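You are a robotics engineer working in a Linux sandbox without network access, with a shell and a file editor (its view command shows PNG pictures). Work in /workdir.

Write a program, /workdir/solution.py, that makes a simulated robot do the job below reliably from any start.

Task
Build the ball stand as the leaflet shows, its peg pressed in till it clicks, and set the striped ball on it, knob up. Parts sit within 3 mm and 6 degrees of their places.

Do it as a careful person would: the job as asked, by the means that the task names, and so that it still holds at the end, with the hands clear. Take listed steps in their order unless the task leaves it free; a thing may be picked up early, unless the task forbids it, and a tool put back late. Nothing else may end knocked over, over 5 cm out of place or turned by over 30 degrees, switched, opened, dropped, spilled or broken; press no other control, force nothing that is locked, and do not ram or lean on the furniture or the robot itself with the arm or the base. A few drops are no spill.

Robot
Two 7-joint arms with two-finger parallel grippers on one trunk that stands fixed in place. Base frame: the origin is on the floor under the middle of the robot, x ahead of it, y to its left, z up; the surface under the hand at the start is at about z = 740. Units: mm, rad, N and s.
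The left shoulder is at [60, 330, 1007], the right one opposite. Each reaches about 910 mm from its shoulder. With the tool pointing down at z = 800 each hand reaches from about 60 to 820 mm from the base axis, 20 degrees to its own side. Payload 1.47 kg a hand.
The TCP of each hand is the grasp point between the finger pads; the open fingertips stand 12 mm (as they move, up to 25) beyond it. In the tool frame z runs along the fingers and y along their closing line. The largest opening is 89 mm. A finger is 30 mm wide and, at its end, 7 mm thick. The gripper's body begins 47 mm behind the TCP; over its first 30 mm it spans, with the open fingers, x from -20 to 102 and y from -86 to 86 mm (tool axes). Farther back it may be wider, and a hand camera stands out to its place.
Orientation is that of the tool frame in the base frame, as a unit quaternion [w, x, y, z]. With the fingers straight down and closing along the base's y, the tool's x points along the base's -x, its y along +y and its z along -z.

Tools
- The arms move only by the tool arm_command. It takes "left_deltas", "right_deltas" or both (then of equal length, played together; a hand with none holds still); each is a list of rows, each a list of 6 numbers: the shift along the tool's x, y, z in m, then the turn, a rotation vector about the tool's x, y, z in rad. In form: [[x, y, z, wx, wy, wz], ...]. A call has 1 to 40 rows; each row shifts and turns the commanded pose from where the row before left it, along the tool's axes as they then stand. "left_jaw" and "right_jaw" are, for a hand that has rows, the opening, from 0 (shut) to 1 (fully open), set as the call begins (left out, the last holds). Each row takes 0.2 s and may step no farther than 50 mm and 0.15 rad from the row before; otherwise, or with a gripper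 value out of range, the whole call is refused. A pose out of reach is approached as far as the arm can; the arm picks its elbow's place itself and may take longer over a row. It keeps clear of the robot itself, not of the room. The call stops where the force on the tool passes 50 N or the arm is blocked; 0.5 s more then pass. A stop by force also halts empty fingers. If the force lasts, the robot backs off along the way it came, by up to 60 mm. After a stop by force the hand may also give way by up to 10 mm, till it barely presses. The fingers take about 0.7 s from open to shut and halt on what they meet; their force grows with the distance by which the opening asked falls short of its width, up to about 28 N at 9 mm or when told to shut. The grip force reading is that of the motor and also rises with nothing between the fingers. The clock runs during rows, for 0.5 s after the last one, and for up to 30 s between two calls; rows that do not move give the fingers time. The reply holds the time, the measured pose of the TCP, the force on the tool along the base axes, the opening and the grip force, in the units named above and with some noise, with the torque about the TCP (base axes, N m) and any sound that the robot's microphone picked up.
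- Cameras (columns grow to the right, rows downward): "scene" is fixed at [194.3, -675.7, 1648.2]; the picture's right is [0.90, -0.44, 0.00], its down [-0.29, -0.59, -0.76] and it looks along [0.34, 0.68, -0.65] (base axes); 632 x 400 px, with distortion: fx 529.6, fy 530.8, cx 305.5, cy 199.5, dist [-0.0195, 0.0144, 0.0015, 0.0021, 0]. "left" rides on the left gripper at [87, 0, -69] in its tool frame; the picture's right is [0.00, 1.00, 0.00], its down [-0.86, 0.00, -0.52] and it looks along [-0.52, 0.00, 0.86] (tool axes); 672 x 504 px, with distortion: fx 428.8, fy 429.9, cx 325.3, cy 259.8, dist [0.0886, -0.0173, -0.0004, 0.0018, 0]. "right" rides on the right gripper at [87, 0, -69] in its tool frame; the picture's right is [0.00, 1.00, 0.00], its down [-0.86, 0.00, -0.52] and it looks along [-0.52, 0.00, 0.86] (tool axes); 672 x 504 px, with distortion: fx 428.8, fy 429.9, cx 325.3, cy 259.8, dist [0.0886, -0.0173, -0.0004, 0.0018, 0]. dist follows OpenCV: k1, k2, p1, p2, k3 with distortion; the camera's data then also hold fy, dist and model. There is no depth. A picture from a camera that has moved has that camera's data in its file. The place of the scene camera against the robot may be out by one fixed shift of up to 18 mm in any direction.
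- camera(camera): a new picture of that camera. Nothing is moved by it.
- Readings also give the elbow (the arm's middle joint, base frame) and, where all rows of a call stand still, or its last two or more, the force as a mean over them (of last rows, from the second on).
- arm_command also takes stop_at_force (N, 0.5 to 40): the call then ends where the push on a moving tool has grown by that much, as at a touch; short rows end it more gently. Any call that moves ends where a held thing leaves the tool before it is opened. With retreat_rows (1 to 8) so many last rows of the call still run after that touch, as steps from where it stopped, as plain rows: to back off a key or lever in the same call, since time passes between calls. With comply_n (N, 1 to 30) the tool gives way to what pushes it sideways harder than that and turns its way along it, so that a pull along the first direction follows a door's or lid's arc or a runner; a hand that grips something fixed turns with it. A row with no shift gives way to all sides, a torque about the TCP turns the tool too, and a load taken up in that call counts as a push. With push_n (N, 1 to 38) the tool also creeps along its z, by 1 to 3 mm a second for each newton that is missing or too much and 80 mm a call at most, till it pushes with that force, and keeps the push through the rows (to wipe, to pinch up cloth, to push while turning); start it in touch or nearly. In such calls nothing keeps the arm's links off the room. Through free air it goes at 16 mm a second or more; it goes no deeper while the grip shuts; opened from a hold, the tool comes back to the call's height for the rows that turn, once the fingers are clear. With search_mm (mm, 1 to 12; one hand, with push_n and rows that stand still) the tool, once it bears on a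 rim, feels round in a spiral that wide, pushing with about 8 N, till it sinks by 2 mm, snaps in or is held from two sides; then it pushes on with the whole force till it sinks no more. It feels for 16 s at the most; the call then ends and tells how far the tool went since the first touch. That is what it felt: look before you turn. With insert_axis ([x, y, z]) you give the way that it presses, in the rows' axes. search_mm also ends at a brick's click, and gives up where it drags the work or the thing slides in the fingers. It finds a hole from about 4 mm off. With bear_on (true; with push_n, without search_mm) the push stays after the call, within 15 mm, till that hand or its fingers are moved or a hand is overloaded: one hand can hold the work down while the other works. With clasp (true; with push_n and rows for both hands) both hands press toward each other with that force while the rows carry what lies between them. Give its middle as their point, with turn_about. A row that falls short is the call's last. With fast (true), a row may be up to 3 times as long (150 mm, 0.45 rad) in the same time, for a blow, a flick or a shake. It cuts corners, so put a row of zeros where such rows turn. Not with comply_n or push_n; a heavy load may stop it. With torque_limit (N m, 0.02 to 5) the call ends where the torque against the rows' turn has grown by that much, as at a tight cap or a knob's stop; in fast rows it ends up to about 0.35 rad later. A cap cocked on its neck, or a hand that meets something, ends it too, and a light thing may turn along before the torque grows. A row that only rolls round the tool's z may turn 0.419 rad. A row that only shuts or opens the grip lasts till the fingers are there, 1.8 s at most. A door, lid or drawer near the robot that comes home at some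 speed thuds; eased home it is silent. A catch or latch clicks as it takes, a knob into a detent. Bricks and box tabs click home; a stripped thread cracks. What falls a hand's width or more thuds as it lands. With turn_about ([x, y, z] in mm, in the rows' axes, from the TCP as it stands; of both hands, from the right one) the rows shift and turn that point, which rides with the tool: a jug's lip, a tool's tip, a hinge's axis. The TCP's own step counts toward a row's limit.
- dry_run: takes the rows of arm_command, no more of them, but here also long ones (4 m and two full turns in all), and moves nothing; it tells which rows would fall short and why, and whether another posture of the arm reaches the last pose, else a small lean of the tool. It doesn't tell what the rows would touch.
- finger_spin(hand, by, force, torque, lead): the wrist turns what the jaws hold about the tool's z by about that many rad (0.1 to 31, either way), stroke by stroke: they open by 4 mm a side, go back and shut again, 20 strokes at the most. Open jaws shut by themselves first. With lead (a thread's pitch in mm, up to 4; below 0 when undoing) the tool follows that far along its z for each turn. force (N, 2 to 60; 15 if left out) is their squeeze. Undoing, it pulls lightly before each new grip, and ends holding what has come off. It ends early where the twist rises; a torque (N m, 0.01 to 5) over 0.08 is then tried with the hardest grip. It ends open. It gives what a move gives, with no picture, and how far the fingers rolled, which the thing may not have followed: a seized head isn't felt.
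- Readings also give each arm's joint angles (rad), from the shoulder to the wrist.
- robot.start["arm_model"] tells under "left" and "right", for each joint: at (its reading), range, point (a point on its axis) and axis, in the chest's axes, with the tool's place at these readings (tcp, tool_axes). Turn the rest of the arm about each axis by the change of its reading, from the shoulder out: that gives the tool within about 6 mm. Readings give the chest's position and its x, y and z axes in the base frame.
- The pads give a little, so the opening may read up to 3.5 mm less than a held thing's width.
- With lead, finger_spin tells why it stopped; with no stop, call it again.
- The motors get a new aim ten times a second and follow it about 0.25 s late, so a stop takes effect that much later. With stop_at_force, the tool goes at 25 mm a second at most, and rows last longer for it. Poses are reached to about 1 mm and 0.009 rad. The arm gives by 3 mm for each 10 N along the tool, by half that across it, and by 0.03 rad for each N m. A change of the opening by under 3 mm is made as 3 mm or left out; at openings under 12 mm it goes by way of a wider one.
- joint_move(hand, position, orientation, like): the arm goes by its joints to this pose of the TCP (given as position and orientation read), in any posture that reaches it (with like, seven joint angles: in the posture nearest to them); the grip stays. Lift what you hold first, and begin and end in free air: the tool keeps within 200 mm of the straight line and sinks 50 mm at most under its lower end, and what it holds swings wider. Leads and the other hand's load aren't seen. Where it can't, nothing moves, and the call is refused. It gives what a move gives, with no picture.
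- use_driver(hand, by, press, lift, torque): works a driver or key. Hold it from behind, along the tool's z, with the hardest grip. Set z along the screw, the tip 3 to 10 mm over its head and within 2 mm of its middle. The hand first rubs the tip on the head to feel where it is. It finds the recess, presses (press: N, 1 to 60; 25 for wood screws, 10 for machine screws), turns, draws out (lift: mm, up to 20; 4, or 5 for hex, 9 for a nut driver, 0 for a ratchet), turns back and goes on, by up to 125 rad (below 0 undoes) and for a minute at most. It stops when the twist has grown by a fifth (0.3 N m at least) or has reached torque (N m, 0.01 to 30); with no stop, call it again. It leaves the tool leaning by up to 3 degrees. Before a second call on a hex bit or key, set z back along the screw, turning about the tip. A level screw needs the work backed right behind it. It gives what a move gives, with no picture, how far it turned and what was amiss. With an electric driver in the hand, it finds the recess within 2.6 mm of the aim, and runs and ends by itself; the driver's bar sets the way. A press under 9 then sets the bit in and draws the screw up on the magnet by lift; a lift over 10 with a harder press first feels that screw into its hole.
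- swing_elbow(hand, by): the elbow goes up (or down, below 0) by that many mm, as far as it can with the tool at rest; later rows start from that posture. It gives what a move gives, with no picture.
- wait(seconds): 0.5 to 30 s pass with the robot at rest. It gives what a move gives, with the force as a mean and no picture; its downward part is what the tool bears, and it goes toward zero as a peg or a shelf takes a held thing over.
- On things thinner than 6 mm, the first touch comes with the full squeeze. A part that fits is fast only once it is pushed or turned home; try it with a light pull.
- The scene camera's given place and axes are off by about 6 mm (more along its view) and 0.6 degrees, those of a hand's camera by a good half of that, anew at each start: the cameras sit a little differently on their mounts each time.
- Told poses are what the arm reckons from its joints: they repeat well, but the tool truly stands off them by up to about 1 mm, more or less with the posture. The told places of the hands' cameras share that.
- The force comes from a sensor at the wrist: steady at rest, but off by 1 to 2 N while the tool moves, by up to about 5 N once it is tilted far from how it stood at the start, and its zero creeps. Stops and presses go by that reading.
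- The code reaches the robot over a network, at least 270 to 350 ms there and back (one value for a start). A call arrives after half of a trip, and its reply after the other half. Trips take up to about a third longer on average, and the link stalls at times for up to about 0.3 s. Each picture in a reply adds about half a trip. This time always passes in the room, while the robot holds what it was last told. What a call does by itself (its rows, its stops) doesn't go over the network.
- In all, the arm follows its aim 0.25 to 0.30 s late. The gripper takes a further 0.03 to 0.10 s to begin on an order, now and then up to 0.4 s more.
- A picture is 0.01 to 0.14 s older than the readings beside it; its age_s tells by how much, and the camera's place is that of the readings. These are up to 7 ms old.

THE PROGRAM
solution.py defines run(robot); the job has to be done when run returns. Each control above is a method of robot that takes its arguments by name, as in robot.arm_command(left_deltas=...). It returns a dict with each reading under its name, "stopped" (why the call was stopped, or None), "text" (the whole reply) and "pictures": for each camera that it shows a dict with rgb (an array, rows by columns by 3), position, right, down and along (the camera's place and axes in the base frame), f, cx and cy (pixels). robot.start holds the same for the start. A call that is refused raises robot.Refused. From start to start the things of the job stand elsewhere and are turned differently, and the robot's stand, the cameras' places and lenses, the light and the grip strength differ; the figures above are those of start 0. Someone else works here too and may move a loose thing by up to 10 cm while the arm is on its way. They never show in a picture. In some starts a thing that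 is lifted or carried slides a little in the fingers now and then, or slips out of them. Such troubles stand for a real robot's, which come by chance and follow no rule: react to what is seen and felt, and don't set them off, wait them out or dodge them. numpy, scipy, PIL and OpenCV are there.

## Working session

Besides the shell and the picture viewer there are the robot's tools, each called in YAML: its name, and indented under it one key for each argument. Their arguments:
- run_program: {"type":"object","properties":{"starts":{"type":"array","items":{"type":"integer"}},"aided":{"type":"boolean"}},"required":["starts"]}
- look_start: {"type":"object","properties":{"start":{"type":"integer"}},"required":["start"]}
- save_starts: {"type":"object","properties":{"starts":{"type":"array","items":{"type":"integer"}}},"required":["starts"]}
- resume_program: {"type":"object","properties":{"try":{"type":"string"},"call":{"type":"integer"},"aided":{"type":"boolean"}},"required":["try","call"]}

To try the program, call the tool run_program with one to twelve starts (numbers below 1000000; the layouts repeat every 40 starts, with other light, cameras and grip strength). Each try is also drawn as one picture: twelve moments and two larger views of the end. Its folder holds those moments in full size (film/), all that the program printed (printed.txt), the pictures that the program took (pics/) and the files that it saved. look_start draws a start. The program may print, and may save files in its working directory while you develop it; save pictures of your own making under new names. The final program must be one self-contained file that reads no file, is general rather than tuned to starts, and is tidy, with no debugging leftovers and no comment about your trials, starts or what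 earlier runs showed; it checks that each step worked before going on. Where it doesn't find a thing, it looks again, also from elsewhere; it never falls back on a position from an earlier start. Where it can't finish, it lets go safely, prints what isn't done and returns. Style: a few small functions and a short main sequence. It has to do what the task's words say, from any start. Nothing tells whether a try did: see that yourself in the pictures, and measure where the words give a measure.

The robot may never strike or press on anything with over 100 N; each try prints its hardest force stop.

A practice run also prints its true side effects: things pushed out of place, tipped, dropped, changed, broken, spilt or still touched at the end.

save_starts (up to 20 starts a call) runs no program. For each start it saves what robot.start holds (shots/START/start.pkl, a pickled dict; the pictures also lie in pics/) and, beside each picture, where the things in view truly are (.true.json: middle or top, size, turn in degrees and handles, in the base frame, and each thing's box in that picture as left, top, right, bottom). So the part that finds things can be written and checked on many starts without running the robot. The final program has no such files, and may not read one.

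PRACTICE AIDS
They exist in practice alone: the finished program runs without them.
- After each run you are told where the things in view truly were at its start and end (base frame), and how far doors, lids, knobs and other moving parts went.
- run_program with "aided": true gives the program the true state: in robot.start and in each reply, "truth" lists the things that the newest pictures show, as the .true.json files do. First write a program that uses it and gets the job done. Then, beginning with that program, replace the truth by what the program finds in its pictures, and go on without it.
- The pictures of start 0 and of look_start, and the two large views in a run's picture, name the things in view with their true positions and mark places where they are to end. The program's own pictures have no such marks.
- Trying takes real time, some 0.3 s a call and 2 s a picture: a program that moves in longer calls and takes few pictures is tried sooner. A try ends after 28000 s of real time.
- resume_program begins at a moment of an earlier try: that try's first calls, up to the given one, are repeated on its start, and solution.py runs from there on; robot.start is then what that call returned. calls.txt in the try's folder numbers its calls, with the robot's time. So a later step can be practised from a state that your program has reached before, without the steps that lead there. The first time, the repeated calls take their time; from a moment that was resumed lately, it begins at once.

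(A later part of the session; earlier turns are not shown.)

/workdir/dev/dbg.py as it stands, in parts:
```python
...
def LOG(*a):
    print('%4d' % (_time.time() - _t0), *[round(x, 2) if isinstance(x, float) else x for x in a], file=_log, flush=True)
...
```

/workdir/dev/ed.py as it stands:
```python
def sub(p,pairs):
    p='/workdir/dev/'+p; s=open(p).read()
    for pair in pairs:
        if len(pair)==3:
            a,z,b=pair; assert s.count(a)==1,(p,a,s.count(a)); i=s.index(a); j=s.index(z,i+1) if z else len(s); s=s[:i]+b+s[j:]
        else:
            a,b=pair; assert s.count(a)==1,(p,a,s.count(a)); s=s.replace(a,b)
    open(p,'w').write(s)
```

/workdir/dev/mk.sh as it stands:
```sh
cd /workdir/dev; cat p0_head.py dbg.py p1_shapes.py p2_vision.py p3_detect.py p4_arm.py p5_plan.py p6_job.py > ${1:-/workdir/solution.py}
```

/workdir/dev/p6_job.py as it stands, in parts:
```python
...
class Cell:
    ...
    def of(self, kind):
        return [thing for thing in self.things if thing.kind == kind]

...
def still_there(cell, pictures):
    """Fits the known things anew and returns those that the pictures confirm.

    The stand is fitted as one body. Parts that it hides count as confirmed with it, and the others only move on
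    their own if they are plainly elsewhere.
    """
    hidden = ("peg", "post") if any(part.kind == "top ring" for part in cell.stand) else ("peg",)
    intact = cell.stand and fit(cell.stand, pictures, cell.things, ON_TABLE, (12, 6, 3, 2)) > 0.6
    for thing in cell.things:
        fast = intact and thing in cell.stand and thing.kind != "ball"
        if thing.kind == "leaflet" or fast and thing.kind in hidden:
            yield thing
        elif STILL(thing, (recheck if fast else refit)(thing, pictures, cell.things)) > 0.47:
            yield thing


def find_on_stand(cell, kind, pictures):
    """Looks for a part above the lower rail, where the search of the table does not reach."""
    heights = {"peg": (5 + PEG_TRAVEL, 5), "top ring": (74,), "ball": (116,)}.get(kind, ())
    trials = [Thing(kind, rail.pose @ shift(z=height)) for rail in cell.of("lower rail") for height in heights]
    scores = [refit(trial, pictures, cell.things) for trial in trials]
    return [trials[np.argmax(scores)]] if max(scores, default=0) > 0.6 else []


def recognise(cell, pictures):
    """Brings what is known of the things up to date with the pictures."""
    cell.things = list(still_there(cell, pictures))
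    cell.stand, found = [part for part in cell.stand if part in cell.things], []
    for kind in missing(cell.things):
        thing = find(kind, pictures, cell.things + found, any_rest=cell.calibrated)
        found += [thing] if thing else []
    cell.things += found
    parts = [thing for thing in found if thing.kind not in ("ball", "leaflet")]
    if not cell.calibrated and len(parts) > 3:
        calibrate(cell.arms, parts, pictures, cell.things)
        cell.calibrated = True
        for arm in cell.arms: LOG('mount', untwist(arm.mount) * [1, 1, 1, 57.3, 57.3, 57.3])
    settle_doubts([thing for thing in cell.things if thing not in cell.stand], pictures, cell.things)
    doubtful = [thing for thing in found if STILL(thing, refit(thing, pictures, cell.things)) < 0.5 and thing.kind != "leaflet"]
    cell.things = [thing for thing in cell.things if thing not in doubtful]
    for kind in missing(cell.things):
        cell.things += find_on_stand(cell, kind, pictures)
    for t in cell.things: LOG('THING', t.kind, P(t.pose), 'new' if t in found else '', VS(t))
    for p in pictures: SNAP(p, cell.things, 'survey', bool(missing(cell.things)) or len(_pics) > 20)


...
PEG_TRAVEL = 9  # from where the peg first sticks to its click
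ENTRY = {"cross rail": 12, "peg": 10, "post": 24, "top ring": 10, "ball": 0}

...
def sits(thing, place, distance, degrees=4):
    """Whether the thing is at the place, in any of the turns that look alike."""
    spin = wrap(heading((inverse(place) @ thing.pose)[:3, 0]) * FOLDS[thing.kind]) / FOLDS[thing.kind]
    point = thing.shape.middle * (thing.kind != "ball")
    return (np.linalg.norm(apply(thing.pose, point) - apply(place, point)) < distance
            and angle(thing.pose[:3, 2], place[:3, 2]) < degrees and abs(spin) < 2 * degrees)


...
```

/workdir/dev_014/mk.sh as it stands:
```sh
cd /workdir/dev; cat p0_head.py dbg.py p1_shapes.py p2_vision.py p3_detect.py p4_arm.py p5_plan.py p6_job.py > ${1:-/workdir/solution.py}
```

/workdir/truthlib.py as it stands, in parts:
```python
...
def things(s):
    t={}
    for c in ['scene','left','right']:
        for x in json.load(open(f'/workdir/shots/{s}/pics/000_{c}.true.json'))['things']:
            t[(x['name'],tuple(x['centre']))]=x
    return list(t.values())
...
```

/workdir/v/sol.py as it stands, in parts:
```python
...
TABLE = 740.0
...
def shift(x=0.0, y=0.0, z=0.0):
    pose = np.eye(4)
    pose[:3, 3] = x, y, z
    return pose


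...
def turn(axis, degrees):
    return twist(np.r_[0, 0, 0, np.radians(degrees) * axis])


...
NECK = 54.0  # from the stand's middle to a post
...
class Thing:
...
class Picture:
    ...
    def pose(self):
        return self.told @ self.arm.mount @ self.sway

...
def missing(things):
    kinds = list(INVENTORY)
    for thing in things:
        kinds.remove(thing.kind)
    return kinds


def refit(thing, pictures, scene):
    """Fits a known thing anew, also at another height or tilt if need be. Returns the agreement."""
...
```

run_program:
  starts: [45,76,54,75,67,78,96,71]
  aided: true

```text
start 45: the program ran to its end; ended at 2013 s after 761 calls; force stops 0; side effects: none; picture: runs/017_start45/film.png
truly, at the start (base frame, mm): lower rail middle [549.0, 93.0, 752.0], turned 135.0 degrees; cross rail middle [458.0, 279.0, 752.0], turned 48.0 degrees; slotted post middle [644.0, 181.0, 782.0], turned -25.0 degrees; slotted post middle [530.0, 380.0, 782.0], turned -72.0 degrees; slotted post middle [552.0, 216.0, 782.0], turned -84.0 degrees; slotted post middle [675.0, 227.0, 782.0], turned 37.0 degrees; top ring middle [765.0, -83.0, 745.0], turned -39.0 degrees; striped ball middle [383.0, -25.0, 801.0], turned -71.0 degrees; locking peg middle [642.0, 116.0, 748.0], turned 126.0 degrees; leaflet middle [859.0, 285.0, 873.0], turned -89.0 degrees; peg block middle [525.0, -55.0, 752.0], turned -90.0 degrees; cork ring middle [575.0, -215.0, 747.0], turned -90.0 degrees
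truly, at the end (base frame, mm): lower rail middle [391.0, -225.0, 752.0], turned 45.0 degrees; cross rail middle [391.0, -225.0, 752.0], turned -45.0 degrees; slotted post middle [353.0, -263.0, 782.0], turned -135.0 degrees; slotted post middle [352.0, -186.0, 782.0], turned -45.0 degrees; slotted post middle [429.0, -263.0, 782.0], turned -45.0 degrees; top ring middle [392.0, -224.0, 819.0], turned -135.0 degrees; striped ball middle [383.0, -25.0, 801.0], turned -71.0 degrees
Setback: test: forget the cross rail.
Setback: test: forget the peg.
Setback: test: forget the post.
Setback: test: forget the top ring.
Setback: not found: post, post, post.
Setback: not found: post, post, post.
Setback: not found: post, post, post.
Setback: not found: post, post, post.
Setback: not found: post, post, post.
Not done: top ring, ball

start 76: the program ran to its end; ended at 893 s after 418 calls; force stops 0; side effects: none; picture: runs/017_start76/film.png
truly, at the start (base frame, mm): lower rail middle [444.0, 46.0, 752.0], turned 114.0 degrees; cross rail middle [753.0, 107.0, 752.0], turned 72.0 degrees; slotted post middle [662.0, 60.0, 782.0], turned -15.0 degrees; slotted post middle [641.0, 187.0, 782.0], turned -84.0 degrees; slotted post middle [692.0, 169.0, 782.0], turned -104.0 degrees; slotted post middle [574.0, 175.0, 782.0], turned -5.0 degrees; top ring middle [830.0, -176.0, 745.0], turned -15.0 degrees; striped ball middle [677.0, -44.0, 801.0], turned -173.0 degrees; locking peg middle [753.0, -375.0, 748.0], turned -157.0 degrees; peg block middle [575.0, -155.0, 752.0], turned -90.0 degrees; cork ring middle [625.0, -315.0, 747.0], turned -90.0 degrees; yellow ball middle [536.0, 954.0, 791.0], turned 0.0 degrees; blue ball middle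 [604.0, 954.0, 791.0], turned 0.0 degrees; red ball middle [672.0, 954.0, 791.0], turned 0.0 degrees
truly, at the end (base frame, mm): lower rail middle [451.0, 1.0, 752.0], turned -135.0 degrees; cross rail middle [451.0, 0.0, 752.0], turned 135.0 degrees; slotted post middle [413.0, 38.0, 782.0], turned -45.0 degrees; slotted post middle [489.0, 39.0, 782.0], turned 45.0 degrees; slotted post middle [489.0, -37.0, 782.0], turned -45.0 degrees; top ring middle [452.0, 1.0, 819.0], turned -45.0 degrees; striped ball middle [452.0, 1.0, 869.0], turned 112.0 degrees; locking peg middle [451.0, 1.0, 762.0], turned -53.0 degrees; cork ring middle [625.0, -315.0, 747.0], turned -90.0 degrees
Setback: the peg slipped out of the fingers.
The stand is built and the ball sits on it.

start 54: the program ran to its end; ended at 966 s after 438 calls; force stops 0; side effects: none; picture: runs/017_start54/film.png
truly, at the start (base frame, mm): lower rail middle [543.0, 99.0, 752.0], turned 46.0 degrees; cross rail middle [752.0, 1.0, 752.0], turned 163.0 degrees; slotted post middle [506.0, 253.0, 782.0], turned -4.0 degrees; slotted post middle [623.0, 288.0, 782.0], turned -87.0 degrees; slotted post middle [668.0, 125.0, 782.0], turned -61.0 degrees; slotted post middle [662.0, 345.0, 782.0], turned 12.0 degrees; top ring middle [753.0, -172.0, 745.0], turned -61.0 degrees; striped ball middle [728.0, -366.0, 781.0], turned -26.0 degrees; locking peg middle [580.0, -10.0, 748.0], turned -79.0 degrees; peg block middle [575.0, -105.0, 752.0], turned -90.0 degrees; cork ring middle [625.0, -265.0, 747.0], turned -90.0 degrees
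truly, at the end (base frame, mm): lower rail middle [422.0, -1.0, 752.0], turned -45.0 degrees; cross rail middle [422.0, -1.0, 752.0], turned -135.0 degrees; slotted post middle [460.0, -39.0, 782.0], turned -45.0 degrees; slotted post middle [460.0, 37.0, 782.0], turned 45.0 degrees; slotted post middle [384.0, 38.0, 782.0], turned -45.0 degrees; top ring middle [422.0, -1.0, 819.0], turned -45.0 degrees; striped ball middle [422.0, -1.0, 869.0], turned 12.0 degrees; cork ring middle [625.0, -265.0, 747.0], turned -90.0 degrees
Setback: the lower rail is not where it should be.
Setback: the post slipped out of the fingers.
The stand is built and the ball sits on it.

start 75: the program ran to its end; ended at 750 s after 341 calls; force stops 0; side effects: none; picture: runs/017_start75/film.png
truly, at the start (base frame, mm): lower rail middle [533.0, 55.0, 752.0], turned -64.0 degrees; cross rail middle [551.0, 369.0, 752.0], turned 29.0 degrees; slotted post middle [612.0, 121.0, 782.0], turned 29.0 degrees; slotted post middle [522.0, 205.0, 782.0], turned -73.0 degrees; slotted post middle [669.0, 158.0, 782.0], turned -75.0 degrees; slotted post middle [633.0, 223.0, 782.0], turned 0.0 degrees; top ring middle [760.0, -94.0, 745.0], turned -93.0 degrees; striped ball middle [586.0, -123.0, 785.0], turned -81.0 degrees; locking peg middle [450.0, -176.0, 748.0], turned 112.0 degrees; peg block middle [525.0, -155.0, 752.0], turned -90.0 degrees; cork ring middle [575.0, -315.0, 747.0], turned -90.0 degrees
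truly, at the end (base frame, mm): lower rail middle [453.0, 7.0, 752.0], turned 45.0 degrees; cross rail middle [453.0, 7.0, 752.0], turned -45.0 degrees; slotted post middle [491.0, 45.0, 782.0], turned 45.0 degrees; slotted post middle [492.0, -31.0, 782.0], turned -45.0 degrees; slotted post middle [415.0, -31.0, 782.0], turned -135.0 degrees; top ring middle [454.0, 7.0, 819.0], turned -45.0 degrees; striped ball middle [454.0, 7.0, 869.0], turned -42.0 degrees; locking peg middle [453.0, 7.0, 762.0], turned 47.0 degrees; cork ring middle [575.0, -315.0, 747.0], turned -90.0 degrees; peg block middle [525.0, -155.0, 752.0], turned -90.0 degrees
Setback: the fingers did not get round the ball.
The stand is built and the ball sits on it.

start 67: the program ran to its end; ended at 705 s after 339 calls; force stops 0; side effects: none; picture: runs/017_start67/film.png
truly, at the start (base frame, mm): lower rail middle [694.0, 115.0, 752.0], turned -25.0 degrees; cross rail middle [510.0, -87.0, 752.0], turned -176.0 degrees; slotted post middle [539.0, 75.0, 782.0], turned -20.0 degrees; slotted post middle [570.0, 215.0, 782.0], turned -50.0 degrees; slotted post middle [681.0, 194.0, 782.0], turned -109.0 degrees; slotted post middle [618.0, 235.0, 782.0], turned -13.0 degrees; top ring middle [788.0, -115.0, 745.0], turned -168.0 degrees; striped ball middle [793.0, -122.0, 799.0], turned 140.0 degrees; locking peg middle [682.0, 25.0, 748.0], turned 48.0 degrees; peg block middle [625.0, -155.0, 752.0], turned -90.0 degrees
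truly, at the end (base frame, mm): lower rail middle [381.0, 64.0, 752.0], turned 45.0 degrees; cross rail middle [381.0, 64.0, 752.0], turned -45.0 degrees; slotted post middle [419.0, 25.0, 782.0], turned -45.0 degrees; slotted post middle [343.0, 102.0, 782.0], turned -45.0 degrees; slotted post middle [343.0, 26.0, 782.0], turned 45.0 degrees; slotted post middle [419.0, 102.0, 782.0], turned 45.0 degrees; top ring middle [382.0, 64.0, 819.0], turned -135.0 degrees; striped ball middle [382.0, 64.0, 869.0], turned 105.0 degrees; locking peg middle [381.0, 64.0, 762.0], turned 136.0 degrees; cork ring middle [675.0, -315.0, 747.0], turned -90.0 degrees
The stand is built and the ball sits on it.

start 78: the program ran to its end; ended at 685 s after 316 calls; force stops 0; side effects: none; picture: runs/017_start78/film.png
truly, at the start (base frame, mm): lower rail middle [594.0, 45.0, 752.0], turned -16.0 degrees; cross rail middle [597.0, 348.0, 752.0], turned -25.0 degrees; slotted post middle [447.0, 119.0, 782.0], turned 34.0 degrees; slotted post middle [555.0, 154.0, 782.0], turned -72.0 degrees; slotted post middle [700.0, 147.0, 782.0], turned -123.0 degrees; slotted post middle [603.0, 140.0, 782.0], turned -23.0 degrees; top ring middle [733.0, -85.0, 745.0], turned -107.0 degrees; striped ball middle [683.0, -79.0, 811.0], turned 18.0 degrees; locking peg middle [445.0, -213.0, 748.0], turned 149.0 degrees; peg block middle [525.0, -155.0, 752.0], turned -90.0 degrees; cork ring middle [575.0, -315.0, 747.0], turned -90.0 degrees
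truly, at the end (base frame, mm): lower rail middle [382.0, -30.0, 752.0], turned -44.0 degrees; cross rail middle [381.0, -30.0, 752.0], turned -134.0 degrees; slotted post middle [419.0, 8.0, 782.0], turned 46.0 degrees; slotted post middle [420.0, -68.0, 782.0], turned -44.0 degrees; slotted post middle [343.0, 8.0, 782.0], turned -44.0 degrees; top ring middle [382.0, -30.0, 819.0], turned -45.0 degrees; striped ball middle [382.0, -30.0, 869.0], turned 3.0 degrees; locking peg middle [382.0, -30.0, 762.0], turned 134.0 degrees; cork ring middle [575.0, -315.0, 747.0], turned -90.0 degrees; peg block middle [525.0, -155.0, 752.0], turned -90.0 degrees
The stand is built and the ball sits on it.

start 96: the program ran to its end; ended at 814 s after 384 calls; force stops 0; side effects: none; picture: runs/017_start96/film.png
truly, at the start (base frame, mm): lower rail middle [572.0, -17.0, 752.0], turned 146.0 degrees; cross rail middle [645.0, 96.0, 752.0], turned 161.0 degrees; slotted post middle [656.0, 160.0, 782.0], turned -31.0 degrees; slotted post middle [651.0, 217.0, 782.0], turned -93.0 degrees; slotted post middle [740.0, 193.0, 782.0], turned -99.0 degrees; slotted post middle [609.0, 227.0, 782.0], turned 38.0 degrees; top ring middle [873.0, -186.0, 745.0], turned 0.0 degrees; striped ball middle [741.0, -166.0, 801.0], turned 17.0 degrees; locking peg middle [542.0, -104.0, 748.0], turned -147.0 degrees; peg block middle [625.0, -155.0, 752.0], turned -90.0 degrees; cork ring middle [675.0, -315.0, 747.0], turned -90.0 degrees
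truly, at the end (base frame, mm): lower rail middle [433.0, 10.0, 752.0], turned -136.0 degrees; cross rail middle [433.0, 10.0, 752.0], turned 134.0 degrees; slotted post middle [395.0, 48.0, 782.0], turned -44.0 degrees; slotted post middle [471.0, -29.0, 782.0], turned -46.0 degrees; slotted post middle [471.0, 48.0, 782.0], turned 45.0 degrees; top ring middle [433.0, 10.0, 819.0], turned -46.0 degrees; striped ball middle [433.0, 10.0, 869.0], turned 17.0 degrees; cork ring middle [675.0, -315.0, 747.0], turned -90.0 degrees
Setback: the top ring is not where it should be.
The stand is built and the ball sits on it.

start 71: the program ran to its end; ended at 707 s after 351 calls; force stops 0; side effects: none; picture: runs/017_start71/film.png
truly, at the start (base frame, mm): lower rail middle [628.0, -2.0, 752.0], turned 168.0 degrees; cross rail middle [686.0, 105.0, 752.0], turned -163.0 degrees; slotted post middle [543.0, 163.0, 782.0], turned -34.0 degrees; slotted post middle [682.0, 190.0, 782.0], turned -119.0 degrees; slotted post middle [502.0, 135.0, 782.0], turned -94.0 degrees; slotted post middle [616.0, 254.0, 782.0], turned -4.0 degrees; top ring middle [755.0, -142.0, 745.0], turned 80.0 degrees; striped ball middle [677.0, -320.0, 781.0], turned -137.0 degrees; locking peg middle [492.0, 0.0, 748.0], turned 66.0 degrees; peg block middle [525.0, -155.0, 752.0], turned -90.0 degrees; cork ring middle [575.0, -315.0, 747.0], turned -90.0 degrees
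truly, at the end (base frame, mm): lower rail middle [383.0, 240.0, 752.0], turned -135.0 degrees; cross rail middle [383.0, 240.0, 752.0], turned 135.0 degrees; slotted post middle [422.0, 202.0, 782.0], turned -45.0 degrees; slotted post middle [421.0, 279.0, 782.0], turned 45.0 degrees; slotted post middle [345.0, 278.0, 782.0], turned -45.0 degrees; top ring middle [383.0, 240.0, 819.0], turned 135.0 degrees; striped ball middle [383.0, 240.0, 869.0], turned -113.0 degrees; cork ring middle [575.0, -315.0, 747.0], turned -90.0 degrees; peg block middle [525.0, -155.0, 752.0], turned -90.0 degrees
The stand is built and the ball sits on it.
```

```bash
cd /workdir; grep -n 'TROUBLE' runs/017_start45/log.txt; awk '/forget the top ring/{f=1} f' runs/017_start45/log.txt | grep -v 'picture\|  call\|adopt' | head -60 | cut -c1-200
```

```text
242: 574 TROUBLE test: forget the cross rail
423: 754 TROUBLE test: forget the peg
549: 901 TROUBLE test: forget the post
787:1125 TROUBLE test: forget the top ring
925:1341 TROUBLE not found: post, post, post
1044:1590 TROUBLE not found: post, post, post
1168:1802 TROUBLE not found: post, post, post
1290:2019 TROUBLE not found: post, post, post
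1409:2251 TROUBLE not found: post, post, post
1125 TROUBLE test: forget the top ring
1182 still ball 0.82 | vs truth [ 1.2  0.8 -0.3] yaw -19.0 tilt 0.4/0.0
1183 still lower rail 0.61 | vs truth [ 0.2  0.8 -0. ] yaw 0.0 tilt 0.0/0.0
1184 still block 0.95 | vs truth [0.2 0.3 0. ] yaw -0.0 tilt 0.0/0.0
1184 still post 0.43 | vs truth [-3.2 -2.3 -0. ] yaw 1.1 tilt 0.0/0.0
1185 still post 0.56 | vs truth [0.6 0.1 0. ] yaw 0.9 tilt 0.0/0.0
1186 still post 0.41 | vs truth [ 0.2  0.5 -0. ] yaw -0.6 tilt 0.0/0.0
1187 still cork ring 0.92 | vs truth [0.2 0.3 0. ] yaw 0.0 tilt 0.0/0.0
1189 still cross rail 0.6 | vs truth [-0.   0.7 -0. ] yaw 0.0 tilt 0.0/0.0
1190 still peg 0.49 | vs truth [0.2 1.  0.1] yaw -6.0 tilt 0.0/0.0
1191 still post 0.41 | vs truth [ 0.6  1.3 -0. ] yaw 2.5 tilt 0.0/0.0
1197 find top ring []
1207 find post [(0.43, [305.0, -222.0, 749.0]), (0.39, [331.0, -228.0, 749.0]), (0.38, [328.0, -225.0, 749.0]), (0.36, [324.0, -235.0, 749.0])]
1217 find post [(0.44, [337.0, -239.0, 749.0]), (0.42, [322.0, -252.0, 749.0]), (0.42, [338.0, -235.0, 749.0]), (0.42, [322.0, -252.0, 749.0])]
1228 find post [(0.24, [380.0, -179.0, 749.0]), (0.24, [446.0, -228.0, 749.0]), (0.23, [441.0, -230.0, 749.0]), (0.23, [653.0, -553.0, 782.0])]
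1231 still post 0.29 
1232 still post 0.23 
1233 THING leaflet [763.6  282.88 740.  ] yaw 1.3 tilt 27.0  | vs truth [-27.5  -0.6  -0.9] yaw 0.3 tilt 27.0/0.0
1233 THING ball [383.43 -24.22 787.72] yaw 0.0 tilt 0.4  | vs truth [ 1.2  0.8 -0.3] yaw -19.0 tilt 0.4/0.0
1233 THING lower rail [ 391.24 -224.21  739.99] yaw 45.0 tilt 0.0  | vs truth [ 0.2  0.8 -0. ] yaw 0.0 tilt 0.0/0.0
1233 THING block [525.22 -54.66 740.01] yaw -0.0 tilt 0.0  | vs truth [0.2 0.3 0. ] yaw -0.0 tilt 0.0/0.0
1233 THING post [ 352.56 -185.85  740.  ] yaw 135.9 tilt 0.0  | vs truth [0.6 0.1 0. ] yaw 0.9 tilt 0.0/0.0
1233 THING cork ring [ 575.23 -214.74  740.03] yaw 0.0 tilt 0.0  | vs truth [0.2 0.3 0. ] yaw 0.0 tilt 0.0/0.0
1233 THING cross rail [ 390.99 -224.33  739.99] yaw 135.0 tilt 0.0  | vs truth [-0.   0.7 -0. ] yaw 0.0 tilt 0.0/0.0
1233 THING peg [ 391.16 -223.98  744.99] yaw 135.0 tilt 0.0  | vs truth [0.2 1.  0.1] yaw -6.0 tilt 0.0/0.0
1233 THING top ring [ 391.8  -223.93  813.99] yaw 45.1 tilt 0.0  | vs truth [-0.2  0.1 -0. ] yaw 0.1 tilt 0.0/0.0
1295 still ball 0.84 | vs truth [1.2 0.7 0. ] yaw -19.0 tilt 0.2/0.0
1297 still lower rail 0.72 | vs truth [ 0.2  0.7 -0. ] yaw 0.0 tilt 0.0/0.0
1298 still block 0.93 | vs truth [0.2 0.3 0. ] yaw -0.0 tilt 0.0/0.0
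1299 still post 0.75 | vs truth [0.5 0.1 0. ] yaw 0.9 tilt 0.0/0.0
1301 still cork ring 0.92 | vs truth [0.2 0.3 0. ] yaw 0.0 tilt 0.0/0.0
1303 still cross rail 0.74 | vs truth [-0.1  0.6 -0. ] yaw 0.0 tilt 0.0/0.0
1305 still top ring 0.88 | vs truth [-0.3  0.1 -0. ] yaw 0.1 tilt 0.0/0.0
1318 find post [(0.23, [390.0, -540.0, 782.0]), (0.2, [393.0, -541.0, 782.0]), (0.2, [423.0, -527.0, 749.0]), (0.2, [423.0, -526.0, 749.0])]
1329 find post [(0.23, [390.0, -540.0, 782.0]), (0.2, [393.0, -541.0, 782.0]), (0.2, [423.0, -527.0, 749.0]), (0.2, [423.0, -526.0, 749.0])]
1341 find post [(0.23, [390.0, -540.0, 782.0]), (0.2, [393.0, -541.0, 782.0]), (0.2, [423.0, -527.0, 749.0]), (0.2, [423.0, -526.0, 749.0])]
1341 THING leaflet [763.6  282.88 740.  ] yaw 1.3 tilt 27.0  | vs truth [-27.5  -0.6  -0.9] yaw 0.3 tilt 27.0/0.0
1341 THING ball [383.48 -24.31 788.  ] yaw 0.0 tilt 0.2  | vs truth [1.2 0.7 0. ] yaw -19.0 tilt 0.2/0.0
1341 THING lower rail [ 391.15 -224.28  739.99] yaw 45.0 tilt 0.0  | vs truth [ 0.2  0.7 -0. ] yaw 0.0 tilt 0.0/0.0
1341 THING block [525.2  -54.65 740.01] yaw -0.0 tilt 0.0  | vs truth [0.2 0.3 0. ] yaw -0.0 tilt 0.0/0.0
1341 THING post [ 352.49 -185.91  740.01] yaw 135.9 tilt 0.0  | vs truth [0.5 0.1 0. ] yaw 0.9 tilt 0.0/0.0
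1341 THING cork ring [ 575.2  -214.74  740.04] yaw 0.0 tilt 0.0  | vs truth [0.2 0.3 0. ] yaw 0.0 tilt 0.0/0.0
1341 THING cross rail [ 390.9  -224.4   739.99] yaw 135.0 tilt 0.0  | vs truth [-0.1  0.6 -0. ] yaw 0.0 tilt 0.0/0.0
1341 THING peg [ 391.08 -224.05  744.99] yaw 135.0 tilt 0.0  | vs truth [0.1 1.  0.1] yaw -6.0 tilt 0.0/0.0
1341 THING top ring [ 391.72 -223.94  813.99] yaw 45.1 tilt 0.0  | vs truth [-0.3  0.1 -0. ] yaw 0.1 tilt 0.0/0.0
1341 TROUBLE not found: post, post, post
1413 still ball 0.83 | vs truth [1.3 0.9 0.2] yaw -19.0 tilt 0.4/0.0
1414 still lower rail 0.71 | vs truth [ 0.2  1.  -0. ] yaw -0.0 tilt 0.0/0.0
1415 still block 0.95 | vs truth [0.2 0.4 0. ] yaw -0.0 tilt 0.0/0.0
1415 still post 0.72 | vs truth [0.5 0.4 0. ] yaw 0.9 tilt 0.0/0.0
1417 still cork ring 0.92 | vs truth [0.2 0.3 0. ] yaw 0.0 tilt 0.0/0.0
1417 still cross rail 0.79 | vs truth [-0.1  0.9 -0. ] yaw -0.0 tilt 0.0/0.0
1418 still top ring 0.87 | vs truth [-0.3  0.2 -0. ] yaw 0.1 tilt 0.0/0.0
1428 find post [(0.27, [396.0, -541.0, 782.0]), (0.25, [393.0, -538.0, 782.0]), (0.2, [555.0, -525.0, 749.0]), (0.19, [580.0, -525.0, 749.0])]
1438 find post [(0.27, [396.0, -541.0, 782.0]), (0.25, [393.0, -538.0, 782.0]), (0.2, [555.0, -525.0, 749.0]), (0.19, [580.0, -525.0, 749.0])]
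1449 find post [(0.27, [396.0, -541.0, 782.0]), (0.25, [393.0, -538.0, 782.0]), (0.2, [555.0, -525.0, 749.0]), (0.19, [580.0, -525.0, 749.0])]
1449 THING leaflet [763.6  282.88 740.  ] yaw 1.3 tilt 27.0  | vs truth [-27.5  -0.6  -0.9] yaw 0.3 tilt 27.0/0.0
1449 THING ball [383.55 -24.1  788.2 ] yaw 0.0 tilt 0.4  | vs truth [1.3 0.9 0.2] yaw -19.0 tilt 0.4/0.0
1449 THING lower rail [ 391.15 -224.02  739.99] yaw 45.0 tilt 0.0  | vs truth [ 0.2  1.  -0. ] yaw -0.0 tilt 0.0/0.0
1449 THING block [525.17 -54.56 740.01] yaw -0.0 tilt 0.0  | vs truth [0.2 0.4 0. ] yaw -0.0 tilt 0.0/0.0
```

```bash
cd /workdir; awk '/did not get round/{exit} {a[NR]=$0} END{for(i=NR-22;i<NR;i++) print a[i]}' runs/017_start75/log.txt | grep -v picture | cut -c1-220;  awk '/did not get round/{f=1} f' runs/017_start75/log.txt | grep 'ball' | head -30 | cut -c1-200
```

```text
 714   call r 494.9 [453.6 -41.8 840.1] err [  0.4  -0.4 -14.    0.1   0.3  -0.1] F [0.0, 0.0, 0.7] open 34.4 28.1 10 stopped in row 10 (right hand): touch 
 714 SEAT top ring 0 0.2 [ 0.39 -0.46 -0.2   0.06  0.25 -0.06]
 715   call r 496.9 [453.7 -41.8 840.1] err [ 0.1  0.   0.   0.1  0.3 -0.1] F [0.1, -0.3, 0.5] open 50.5 0.0   
 716   call r 498.6 [452.7 -41.8 920.2] err [-0.3  0.3 -0.1  0.1  0.   0. ] F [-0.1, -0.1, 0.1] open 50.8 0.0   
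 718 track ['lower rail', 'cross rail', 'peg', 'post', 'post', 'post', 'post', 'top ring'] 0.72 [-0.57  0.68 -0.    0.   -0.    0.43] | vs truth [ 0.8  0.9 -0. ] yaw 0.1 tilt 0.0/0.0
 719 track ['top ring'] 0.89 [ 0.   -0.01 -0.   -0.    0.   -0.  ] | vs truth [-0.2  0.6 -0. ] yaw 0.4 tilt 0.0/0.0
 719 RESULT top ring [-0.69 -0.58 -0.    0.    0.    0.43] | vs truth [-0.2  0.6 -0. ] yaw 0.4 tilt 0.0/0.0
 721   call r 504.2 [ 427.7 -480.  1030.5] err [-2.3 -0.  -0.5 -0.3  0.3  0. ] F [0.2, -0.1, 0.0] open 88.3 0.0   
 725 MOVE ball left final cost 19.6 [ 599. -119.  789.] tilt 103 lean 54 -> [454.   8. 856.] tilt 0 lean 50
 729   call l 513.5 [ 466.  -130.8  839.9] err [ 1.5  0.2  6.2  0.6  0.  -0.2] F [-0.4, 0.2, 0.3] open 33.5 0.1   
 730 track ['ball'] 0.64 [-0.1  -0.66  0.24 -0.43 -2.93 -0.  ] | vs truth [0.  1.6 0.6] yaw 42.7 tilt 99.9/103.0
 732   call l 516.3 [ 490.  -129.3  827.8] err [ 0.5  0.1 -0.1  0.3  0.2 -0.4] F [-0.1, 0.3, -0.1] open 33.5 0.1 8  
 733 track ['ball'] 0.62 [ 0.49  0.11  0.14  0.09 -1.53 -0.  ] | vs truth [-0.1  1.4  0.4] yaw 38.1 tilt 98.5/103.0
 734   call l 519.6 [ 520.2 -128.   804.6] err [ 0.2 -0.8 -0.3  0.3  0.3 -0.5] F [-0.5, 0.3, 0.1] open 33.5 0.1 8  
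 735   call l 520.9 [ 524.7 -128.6  800.9] err [ 0.1 -0.2 -0.5 -0.  -0.1  0.3] F [-0.5, 0.2, 0.0] open 33.5 0.0 8  
 736 track ['ball'] 0.63 [ 0.46 -0.02 -0.56  0.26  3.27  0.  ] | vs truth [ 0.7  1.4 -0.7] yaw -42.6 tilt 101.7/103.0
 737   call l 523.4 [ 524.9 -128.6  800.9] err [ 0.2 -0.2 -0.3  0.1 -0.1  0.2] F [-0.3, 0.2, 0.1] open 33.5 0.0   
 738   call l 525.1 [ 464.3 -128.3  853.1] err [ 0.3 -0.2  0.   0.2 -0.2  0.4] F [0.0, 0.4, 0.0] open 33.5 0.0   
 738 TROUBLE the fingers did not get round the ball
 824 still ball 0.78 | vs truth [ 0.4  0.9 -0.2] yaw -39.5 tilt 103.0/103.0
 824 THING ball [ 598.59 -119.32  788.35] yaw -30.5 tilt 103.0 new | vs truth [ 0.4  0.9 -0.2] yaw -39.5 tilt 103.0/103.0
 826 MOVE ball left final cost 19.5 [ 599. -119.  788.] tilt 103 lean 54 -> [453.   8. 856.] tilt 0 lean 50
 835 track ['ball'] 0.64 [0.16 0.55 0.12 0.34 3.14 0.  ] | vs truth [-0.3  1.7  1.8] yaw 42.6 tilt 99.9/103.0
 837 track ['ball'] 0.63 [-0.15  0.19  0.12 -0.12  0.6   0.  ] | vs truth [-0.5  1.9  1.7] yaw 40.8 tilt 99.3/103.0
 841 track ['ball'] 0.65 [-0.64 -0.17 -0.61 -0.17 -2.68  0.  ] | vs truth [0.4 1.7 0.6] yaw -42.0 tilt 102.0/103.0
 843 track ['ball'] 0.79 [-0.42 -1.37 -0.89 -1.69  1.32 -0.  ] | vs truth [-0.6  1.2  0.8] yaw -44.1 tilt 101.0/102.0
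 843 track ['ball'] 0.79 [-0. -0.  0. -0.  0. -0.] | vs truth [-0.6  1.2  0.8] yaw -44.1 tilt 101.0/102.0
 850 adopt ball 0.77 0.77 0.31 [-0.12  0.19  0.    0.04  0.1  -0.  ]
 850 track ['ball'] 0.78 [-0.    0.21  0.01  0.01  0.   -0.  ] | vs truth [-0.1  1.1 -0.5] yaw -2.8 tilt 0.3/1.0
 853 adopt ball 0.8 0.8 0.19 [-0.12  0.01 -0.02  0.    0.08  0.  ]
 853 track ['ball'] 0.8 [-0.    0.02  0.   -0.    0.   -0.  ] | vs truth [-0.1  1.4 -0. ] yaw -3.3 tilt 0.3/1.0
 857 SEAT ball 0 -0.43 [ 0.2  -0.07  0.45  0.36 -0.17  0.32]
 861 track ['lower rail', 'cross rail', 'peg', 'post', 'post', 'post', 'post', 'top ring', 'ball'] 0.64 [-0.28  0.75 -0.   -0.    0.   -0.12] | vs truth [ 1.6  1.2 -0. ] yaw -0.2 tilt 0.0/0.0
 861 track ['ball'] 0.66 [-1.23  0.16 -0.48  0.62 -0.03  0.  ] | vs truth [ 0.2  0.4 -0.8] yaw -3.0 tilt 0.6/1.0
 861 RESULT ball [-0.95 -0.58 -0.48  0.62 -0.03 -0.12] | vs truth [ 0.2  0.4 -0.8] yaw -3.0 tilt 0.6/1.0
 924 still ball 0.77 | vs truth [0.3 0.7 0.2] yaw 42.0 tilt 0.8/1.0
 924 THING ball [453.64   7.85 856.16] yaw 0.0 tilt 0.8  | vs truth [0.3 0.7 0.2] yaw 42.0 tilt 0.8/1.0
```

View /workdir/runs/017_start78/film.png

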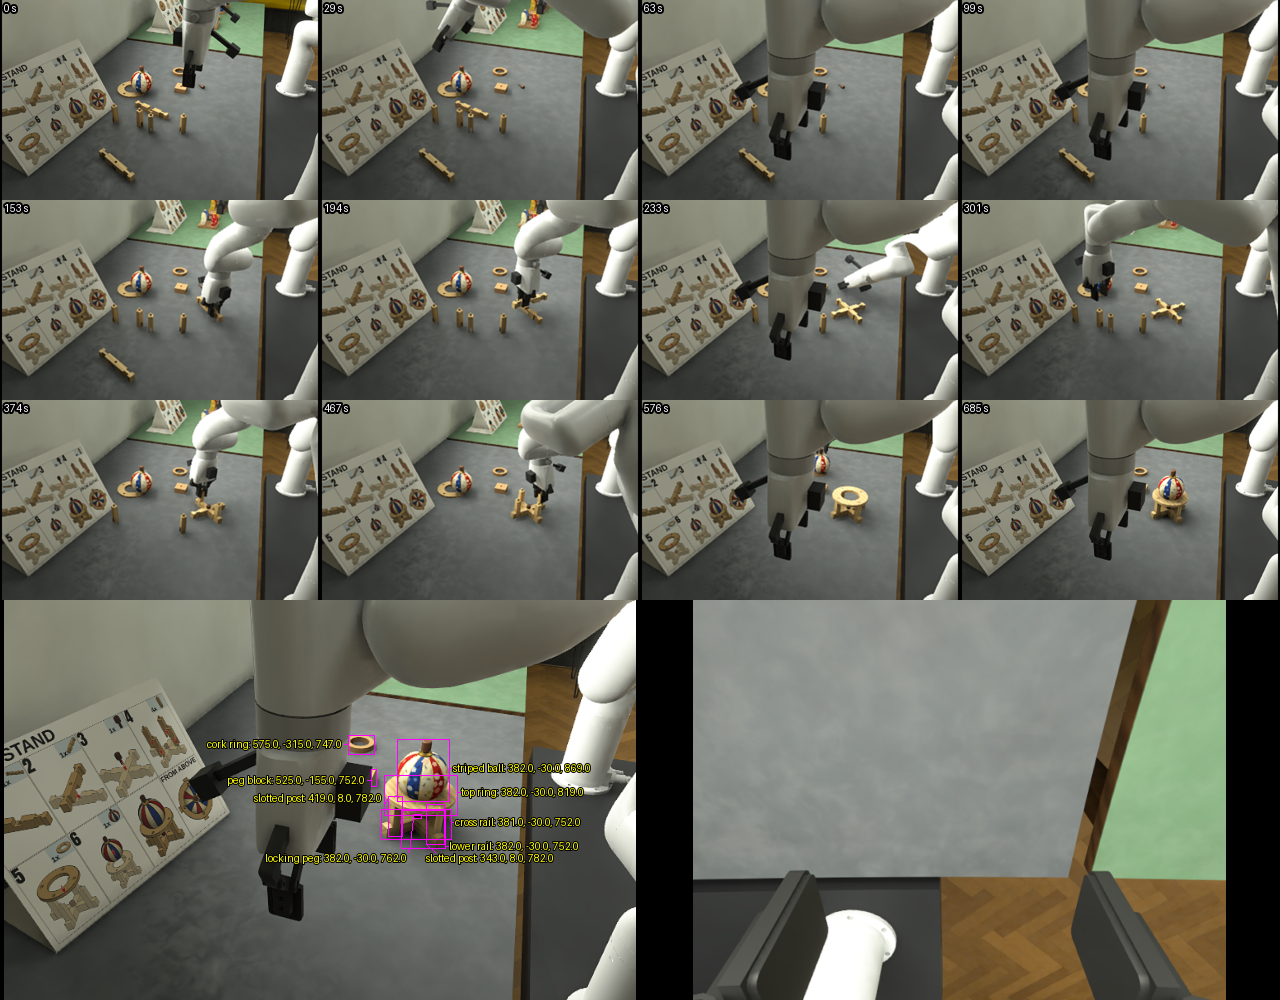

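```bash
cd /workdir/dev; python - <<'E'
from ed import sub
sub('p6_job.py',[
('''if any(part.kind == "top ring" for part in cell.stand) else ("peg",)''','''if any(ring.pose[2, 3] > TABLE + 60 for ring in cell.of("top ring")) else ("peg",)'''),
('def find_on_stand(','def recognise(','''def find_on_stand(cell, pictures):
    """Looks for missing parts in their places above the lower rail, where the search of the table does not reach."""
    for kind, rail in itertools.product(missing(cell.things), cell.of("lower rail")):
        places = [rail.pose @ place for place in ON_LOWER_RAIL.get(kind, [])]
        trials = [Thing(kind, place) for place in places if not any(sits(part, place, 9) for part in cell.of(kind))]
        scores = [refit(trial, pictures, cell.things) for trial in trials]
        LOG('on stand', kind, scores)
        if max(scores, default=0) > 0.6:
            cell.things.append(trials[np.argmax(scores)])


'''),
('''    cell.things = list(still_there(cell, pictures))
''','''    find_on_stand(cell, pictures)
    cell.things = list(still_there(cell, pictures))
'''),
('''    for kind in missing(cell.things):
        cell.things += find_on_stand(cell, kind, pictures)
''','''    find_on_stand(cell, pictures)
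'''),
('''ENTRY = {''','''ON_LOWER_RAIL = {"peg": [shift(z=5 + PEG_TRAVEL), shift(z=5)], "top ring": [shift(z=74)], "ball": [shift(z=116)],
                 "post": [turn(Z, a) @ shift(NECK) for a in range(0, 360, 90)]}
ENTRY = {'''),
])
E
sh mk.sh; grep -n 'forget the' ../runs/017_start45/log.txt; grep -n -i 'lower rail\|time' ../runs/017_start45/calls.txt | head -3; wc -l ../runs/017_start45/calls.txt
```

```text
242: 574 TROUBLE test: forget the cross rail
423: 754 TROUBLE test: forget the peg
549: 901 TROUBLE test: forget the post
787:1125 TROUBLE test: forget the top ring
761 ../runs/017_start45/calls.txt
```

```bash
cd /workdir; grep -h -B3 'PRESS' runs/017_start{76,78}/log.txt | cut -c1-260; grep -h 'LOST' runs/01[3-7]_*/log.txt | awk '{print $3,$4}' | sort | uniq -c; for f in runs/01[67]_*/log.txt; do grep -c -i 'click' $f; done | tr '\n' ' '; grep -h -i 'click\|thud' runs/01[67]_*/log.txt | sed 's/.*open //' | cut -c1-200 | sed 's/[0-9.]\+/N/g' | sort | uniq -c
```

```text
 748   call l 535.5 [451.9  -0.3 823. ] err [-0.8  0.2  0.7  0.   0.  -0.1] F [-0.1, 0.4, -0.1] open 0.0 22.8 15  
 752   call l 539.7 [455.5  -3.7 809.5] err [  0.3  -4.6 -32.5   0.8  -0.1  -0.1] F [-0.5, 0.3, 1.7] open 0.0 23.0 28 stopped in row 17 (left hand): touch 
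 757   call l 543.1 [454.5  -2.2 803.3] err [ -0.5  -3.  -25.8   0.5  -0.1  -0.1] F [-1.6, 1.0, 3.8] open 0.0 22.6 28 stopped in row 13 (left hand): touch ['heard: snap']
 757 PRESS -0.41
--
 524   call l 279.0 [380.3 -29.9 824. ] err [ 0.4  0.2 -0.3 -0.3 -0.2 -0.2] F [0.0, 0.0, -0.3] open 0.0 22.8 15  
 528   call l 283.3 [382.8 -32.9 808.7] err [  1.7  -3.5 -30.7   0.2  -0.1  -0.2] F [-0.8, 0.3, 1.4] open 0.0 22.8 28 stopped in row 17 (left hand): touch 
 532   call l 286.4 [382.7 -31.4 803.8] err [  0.5  -2.6 -27.1   0.6  -0.4  -0.1] F [-1.0, 0.6, 1.9] open 0.0 22.8 28 stopped in row 11 (left hand): touch ['heard: snap']
 532 PRESS 0.12
      1 ball time_s:
      1 cross rail
      3 lower rail
      6 peg time_s:
      7 post time_s:
0 0 0 0 0 0 0 0 0 0 0 0 0 0 
```

```bash
cd /workdir; grep -l 'LOST ball' runs/01[3-7]_*/log.txt; f=$(grep -l 'LOST ball' runs/01[3-7]_*/log.txt | head -1); grep -B12 -A2 'LOST ball' $f | grep -v 'picture\|adopt' | cut -c1-200;  awk '/LOST ball/{f=1} f' $f | grep 'THING ball\|MOVE\|TROUBLE' | head | cut -c1-200; grep -h -o "heard: [a-z ,]*" runs/01[67]_*/log.txt | sort | uniq -c; for f in runs/01[67]_*/log.txt; do grep -c 'heard: snap' $f; done | tr '\n' ' '
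```

```text
runs/015_start2/log.txt
2082   call r 1398.0 [ 573.  -415.1  918.2] err [ 0.6 -0.   0.1 -0.3  0.2  0. ] F [0.8, -0.5, 0.1] open 33.3 0.1 8  
2083 track ['ball'] 0.76 [-0.3  -0.13 -0.12  0.04 -0.05 -0.  ] | vs truth [-0.5  1.8 -0.7] yaw 26.0 tilt 0.9/1.0
2085   call r 1401.3 [ 573.  -415.   879.3] err [ 0.4  0.7 -0.  -0.3  0.2 -0.2] F [0.7, -0.3, 0.5] open 33.3 0.0 8  
2087   call r 1402.7 [ 573.3 -415.1  873.1] err [ 0.6  0.5  0.2 -0.3  0.2 -0.2] F [0.8, -0.3, 0.3] open 33.3 0.0 8  
2088 track ['ball'] 0.69 [-0.12 -0.23  0.29 -0.03  0.06 -0.  ] | vs truth [-0.3  1.7 -0.4] yaw 26.0 tilt 0.9/1.0
2091   call r 1405.4 [ 573.4 -415.4  873.8] err [ 0.4  0.3 -0.1 -0.3  0.2 -0.2] F [0.7, -0.4, 0.3] open 17.8 25.1   
2092 track ['ball'] 0.76 [-0.01 -0.41  0.3  -0.94 -0.05  0.  ] | vs truth [ 0.   1.7 -0.2] yaw 26.0 tilt 1.4/1.0
2092 hold [-0.64  0.87 -0.18  0.94 -0.22  0.  ]
2094   call r 1407.4 [ 573.5 -414.9  904.1] err [-0.4 -0.1 -0.5 -0.2  0.3 -0. ] F [0.7, -0.4, -0.6] open 17.8 25.0   
2099 LOST ball time_s: 1411.0
left_position: [430.3, 479.9, 1030.1]
left_orientation: [0.001, 1.0, -0.002, 0.0]
2099 TROUBLE the ball slipped out of the fingers
2102 TROUBLE the ball slipped out of the fingers
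2217 THING ball [ 467.18 -103.01  788.44] yaw 6.4 tilt 47.6 new | vs truth [0.7 0.1 0.4] yaw -1.6 tilt 47.6/48.0
2217 MOVE ball left final cost 2.9 [ 467. -103.  788.] tilt 48 lean 28 -> [403. 123. 856.] tilt 0 lean 20
2400 THING ball [403.59 122.56 856.25] yaw 0.0 tilt 171.8  | vs truth [  3.1  -0.6 -25.5] yaw 14.0 tilt 171.8/1.0
2435 TROUBLE no grasp brings the ball to its place as things lie
2543 THING ball [403.51 122.43 855.99] yaw 0.1 tilt 168.5  | vs truth [  3.5  -1.8 -25.6] yaw 14.1 tilt 168.5/1.0
2597 TROUBLE no grasp brings the ball to its place as things lie
2706 THING ball [403.62 122.54 855.92] yaw 0.5 tilt 164.9  | vs truth [  4.5  -1.5 -25.5] yaw 14.5 tilt 164.9/1.0
2793 TROUBLE no grasp brings the ball to its place as things lie
     14 heard: snap
1 1 1 1 1 1 1 1 1 1 1 1 1 1 
```

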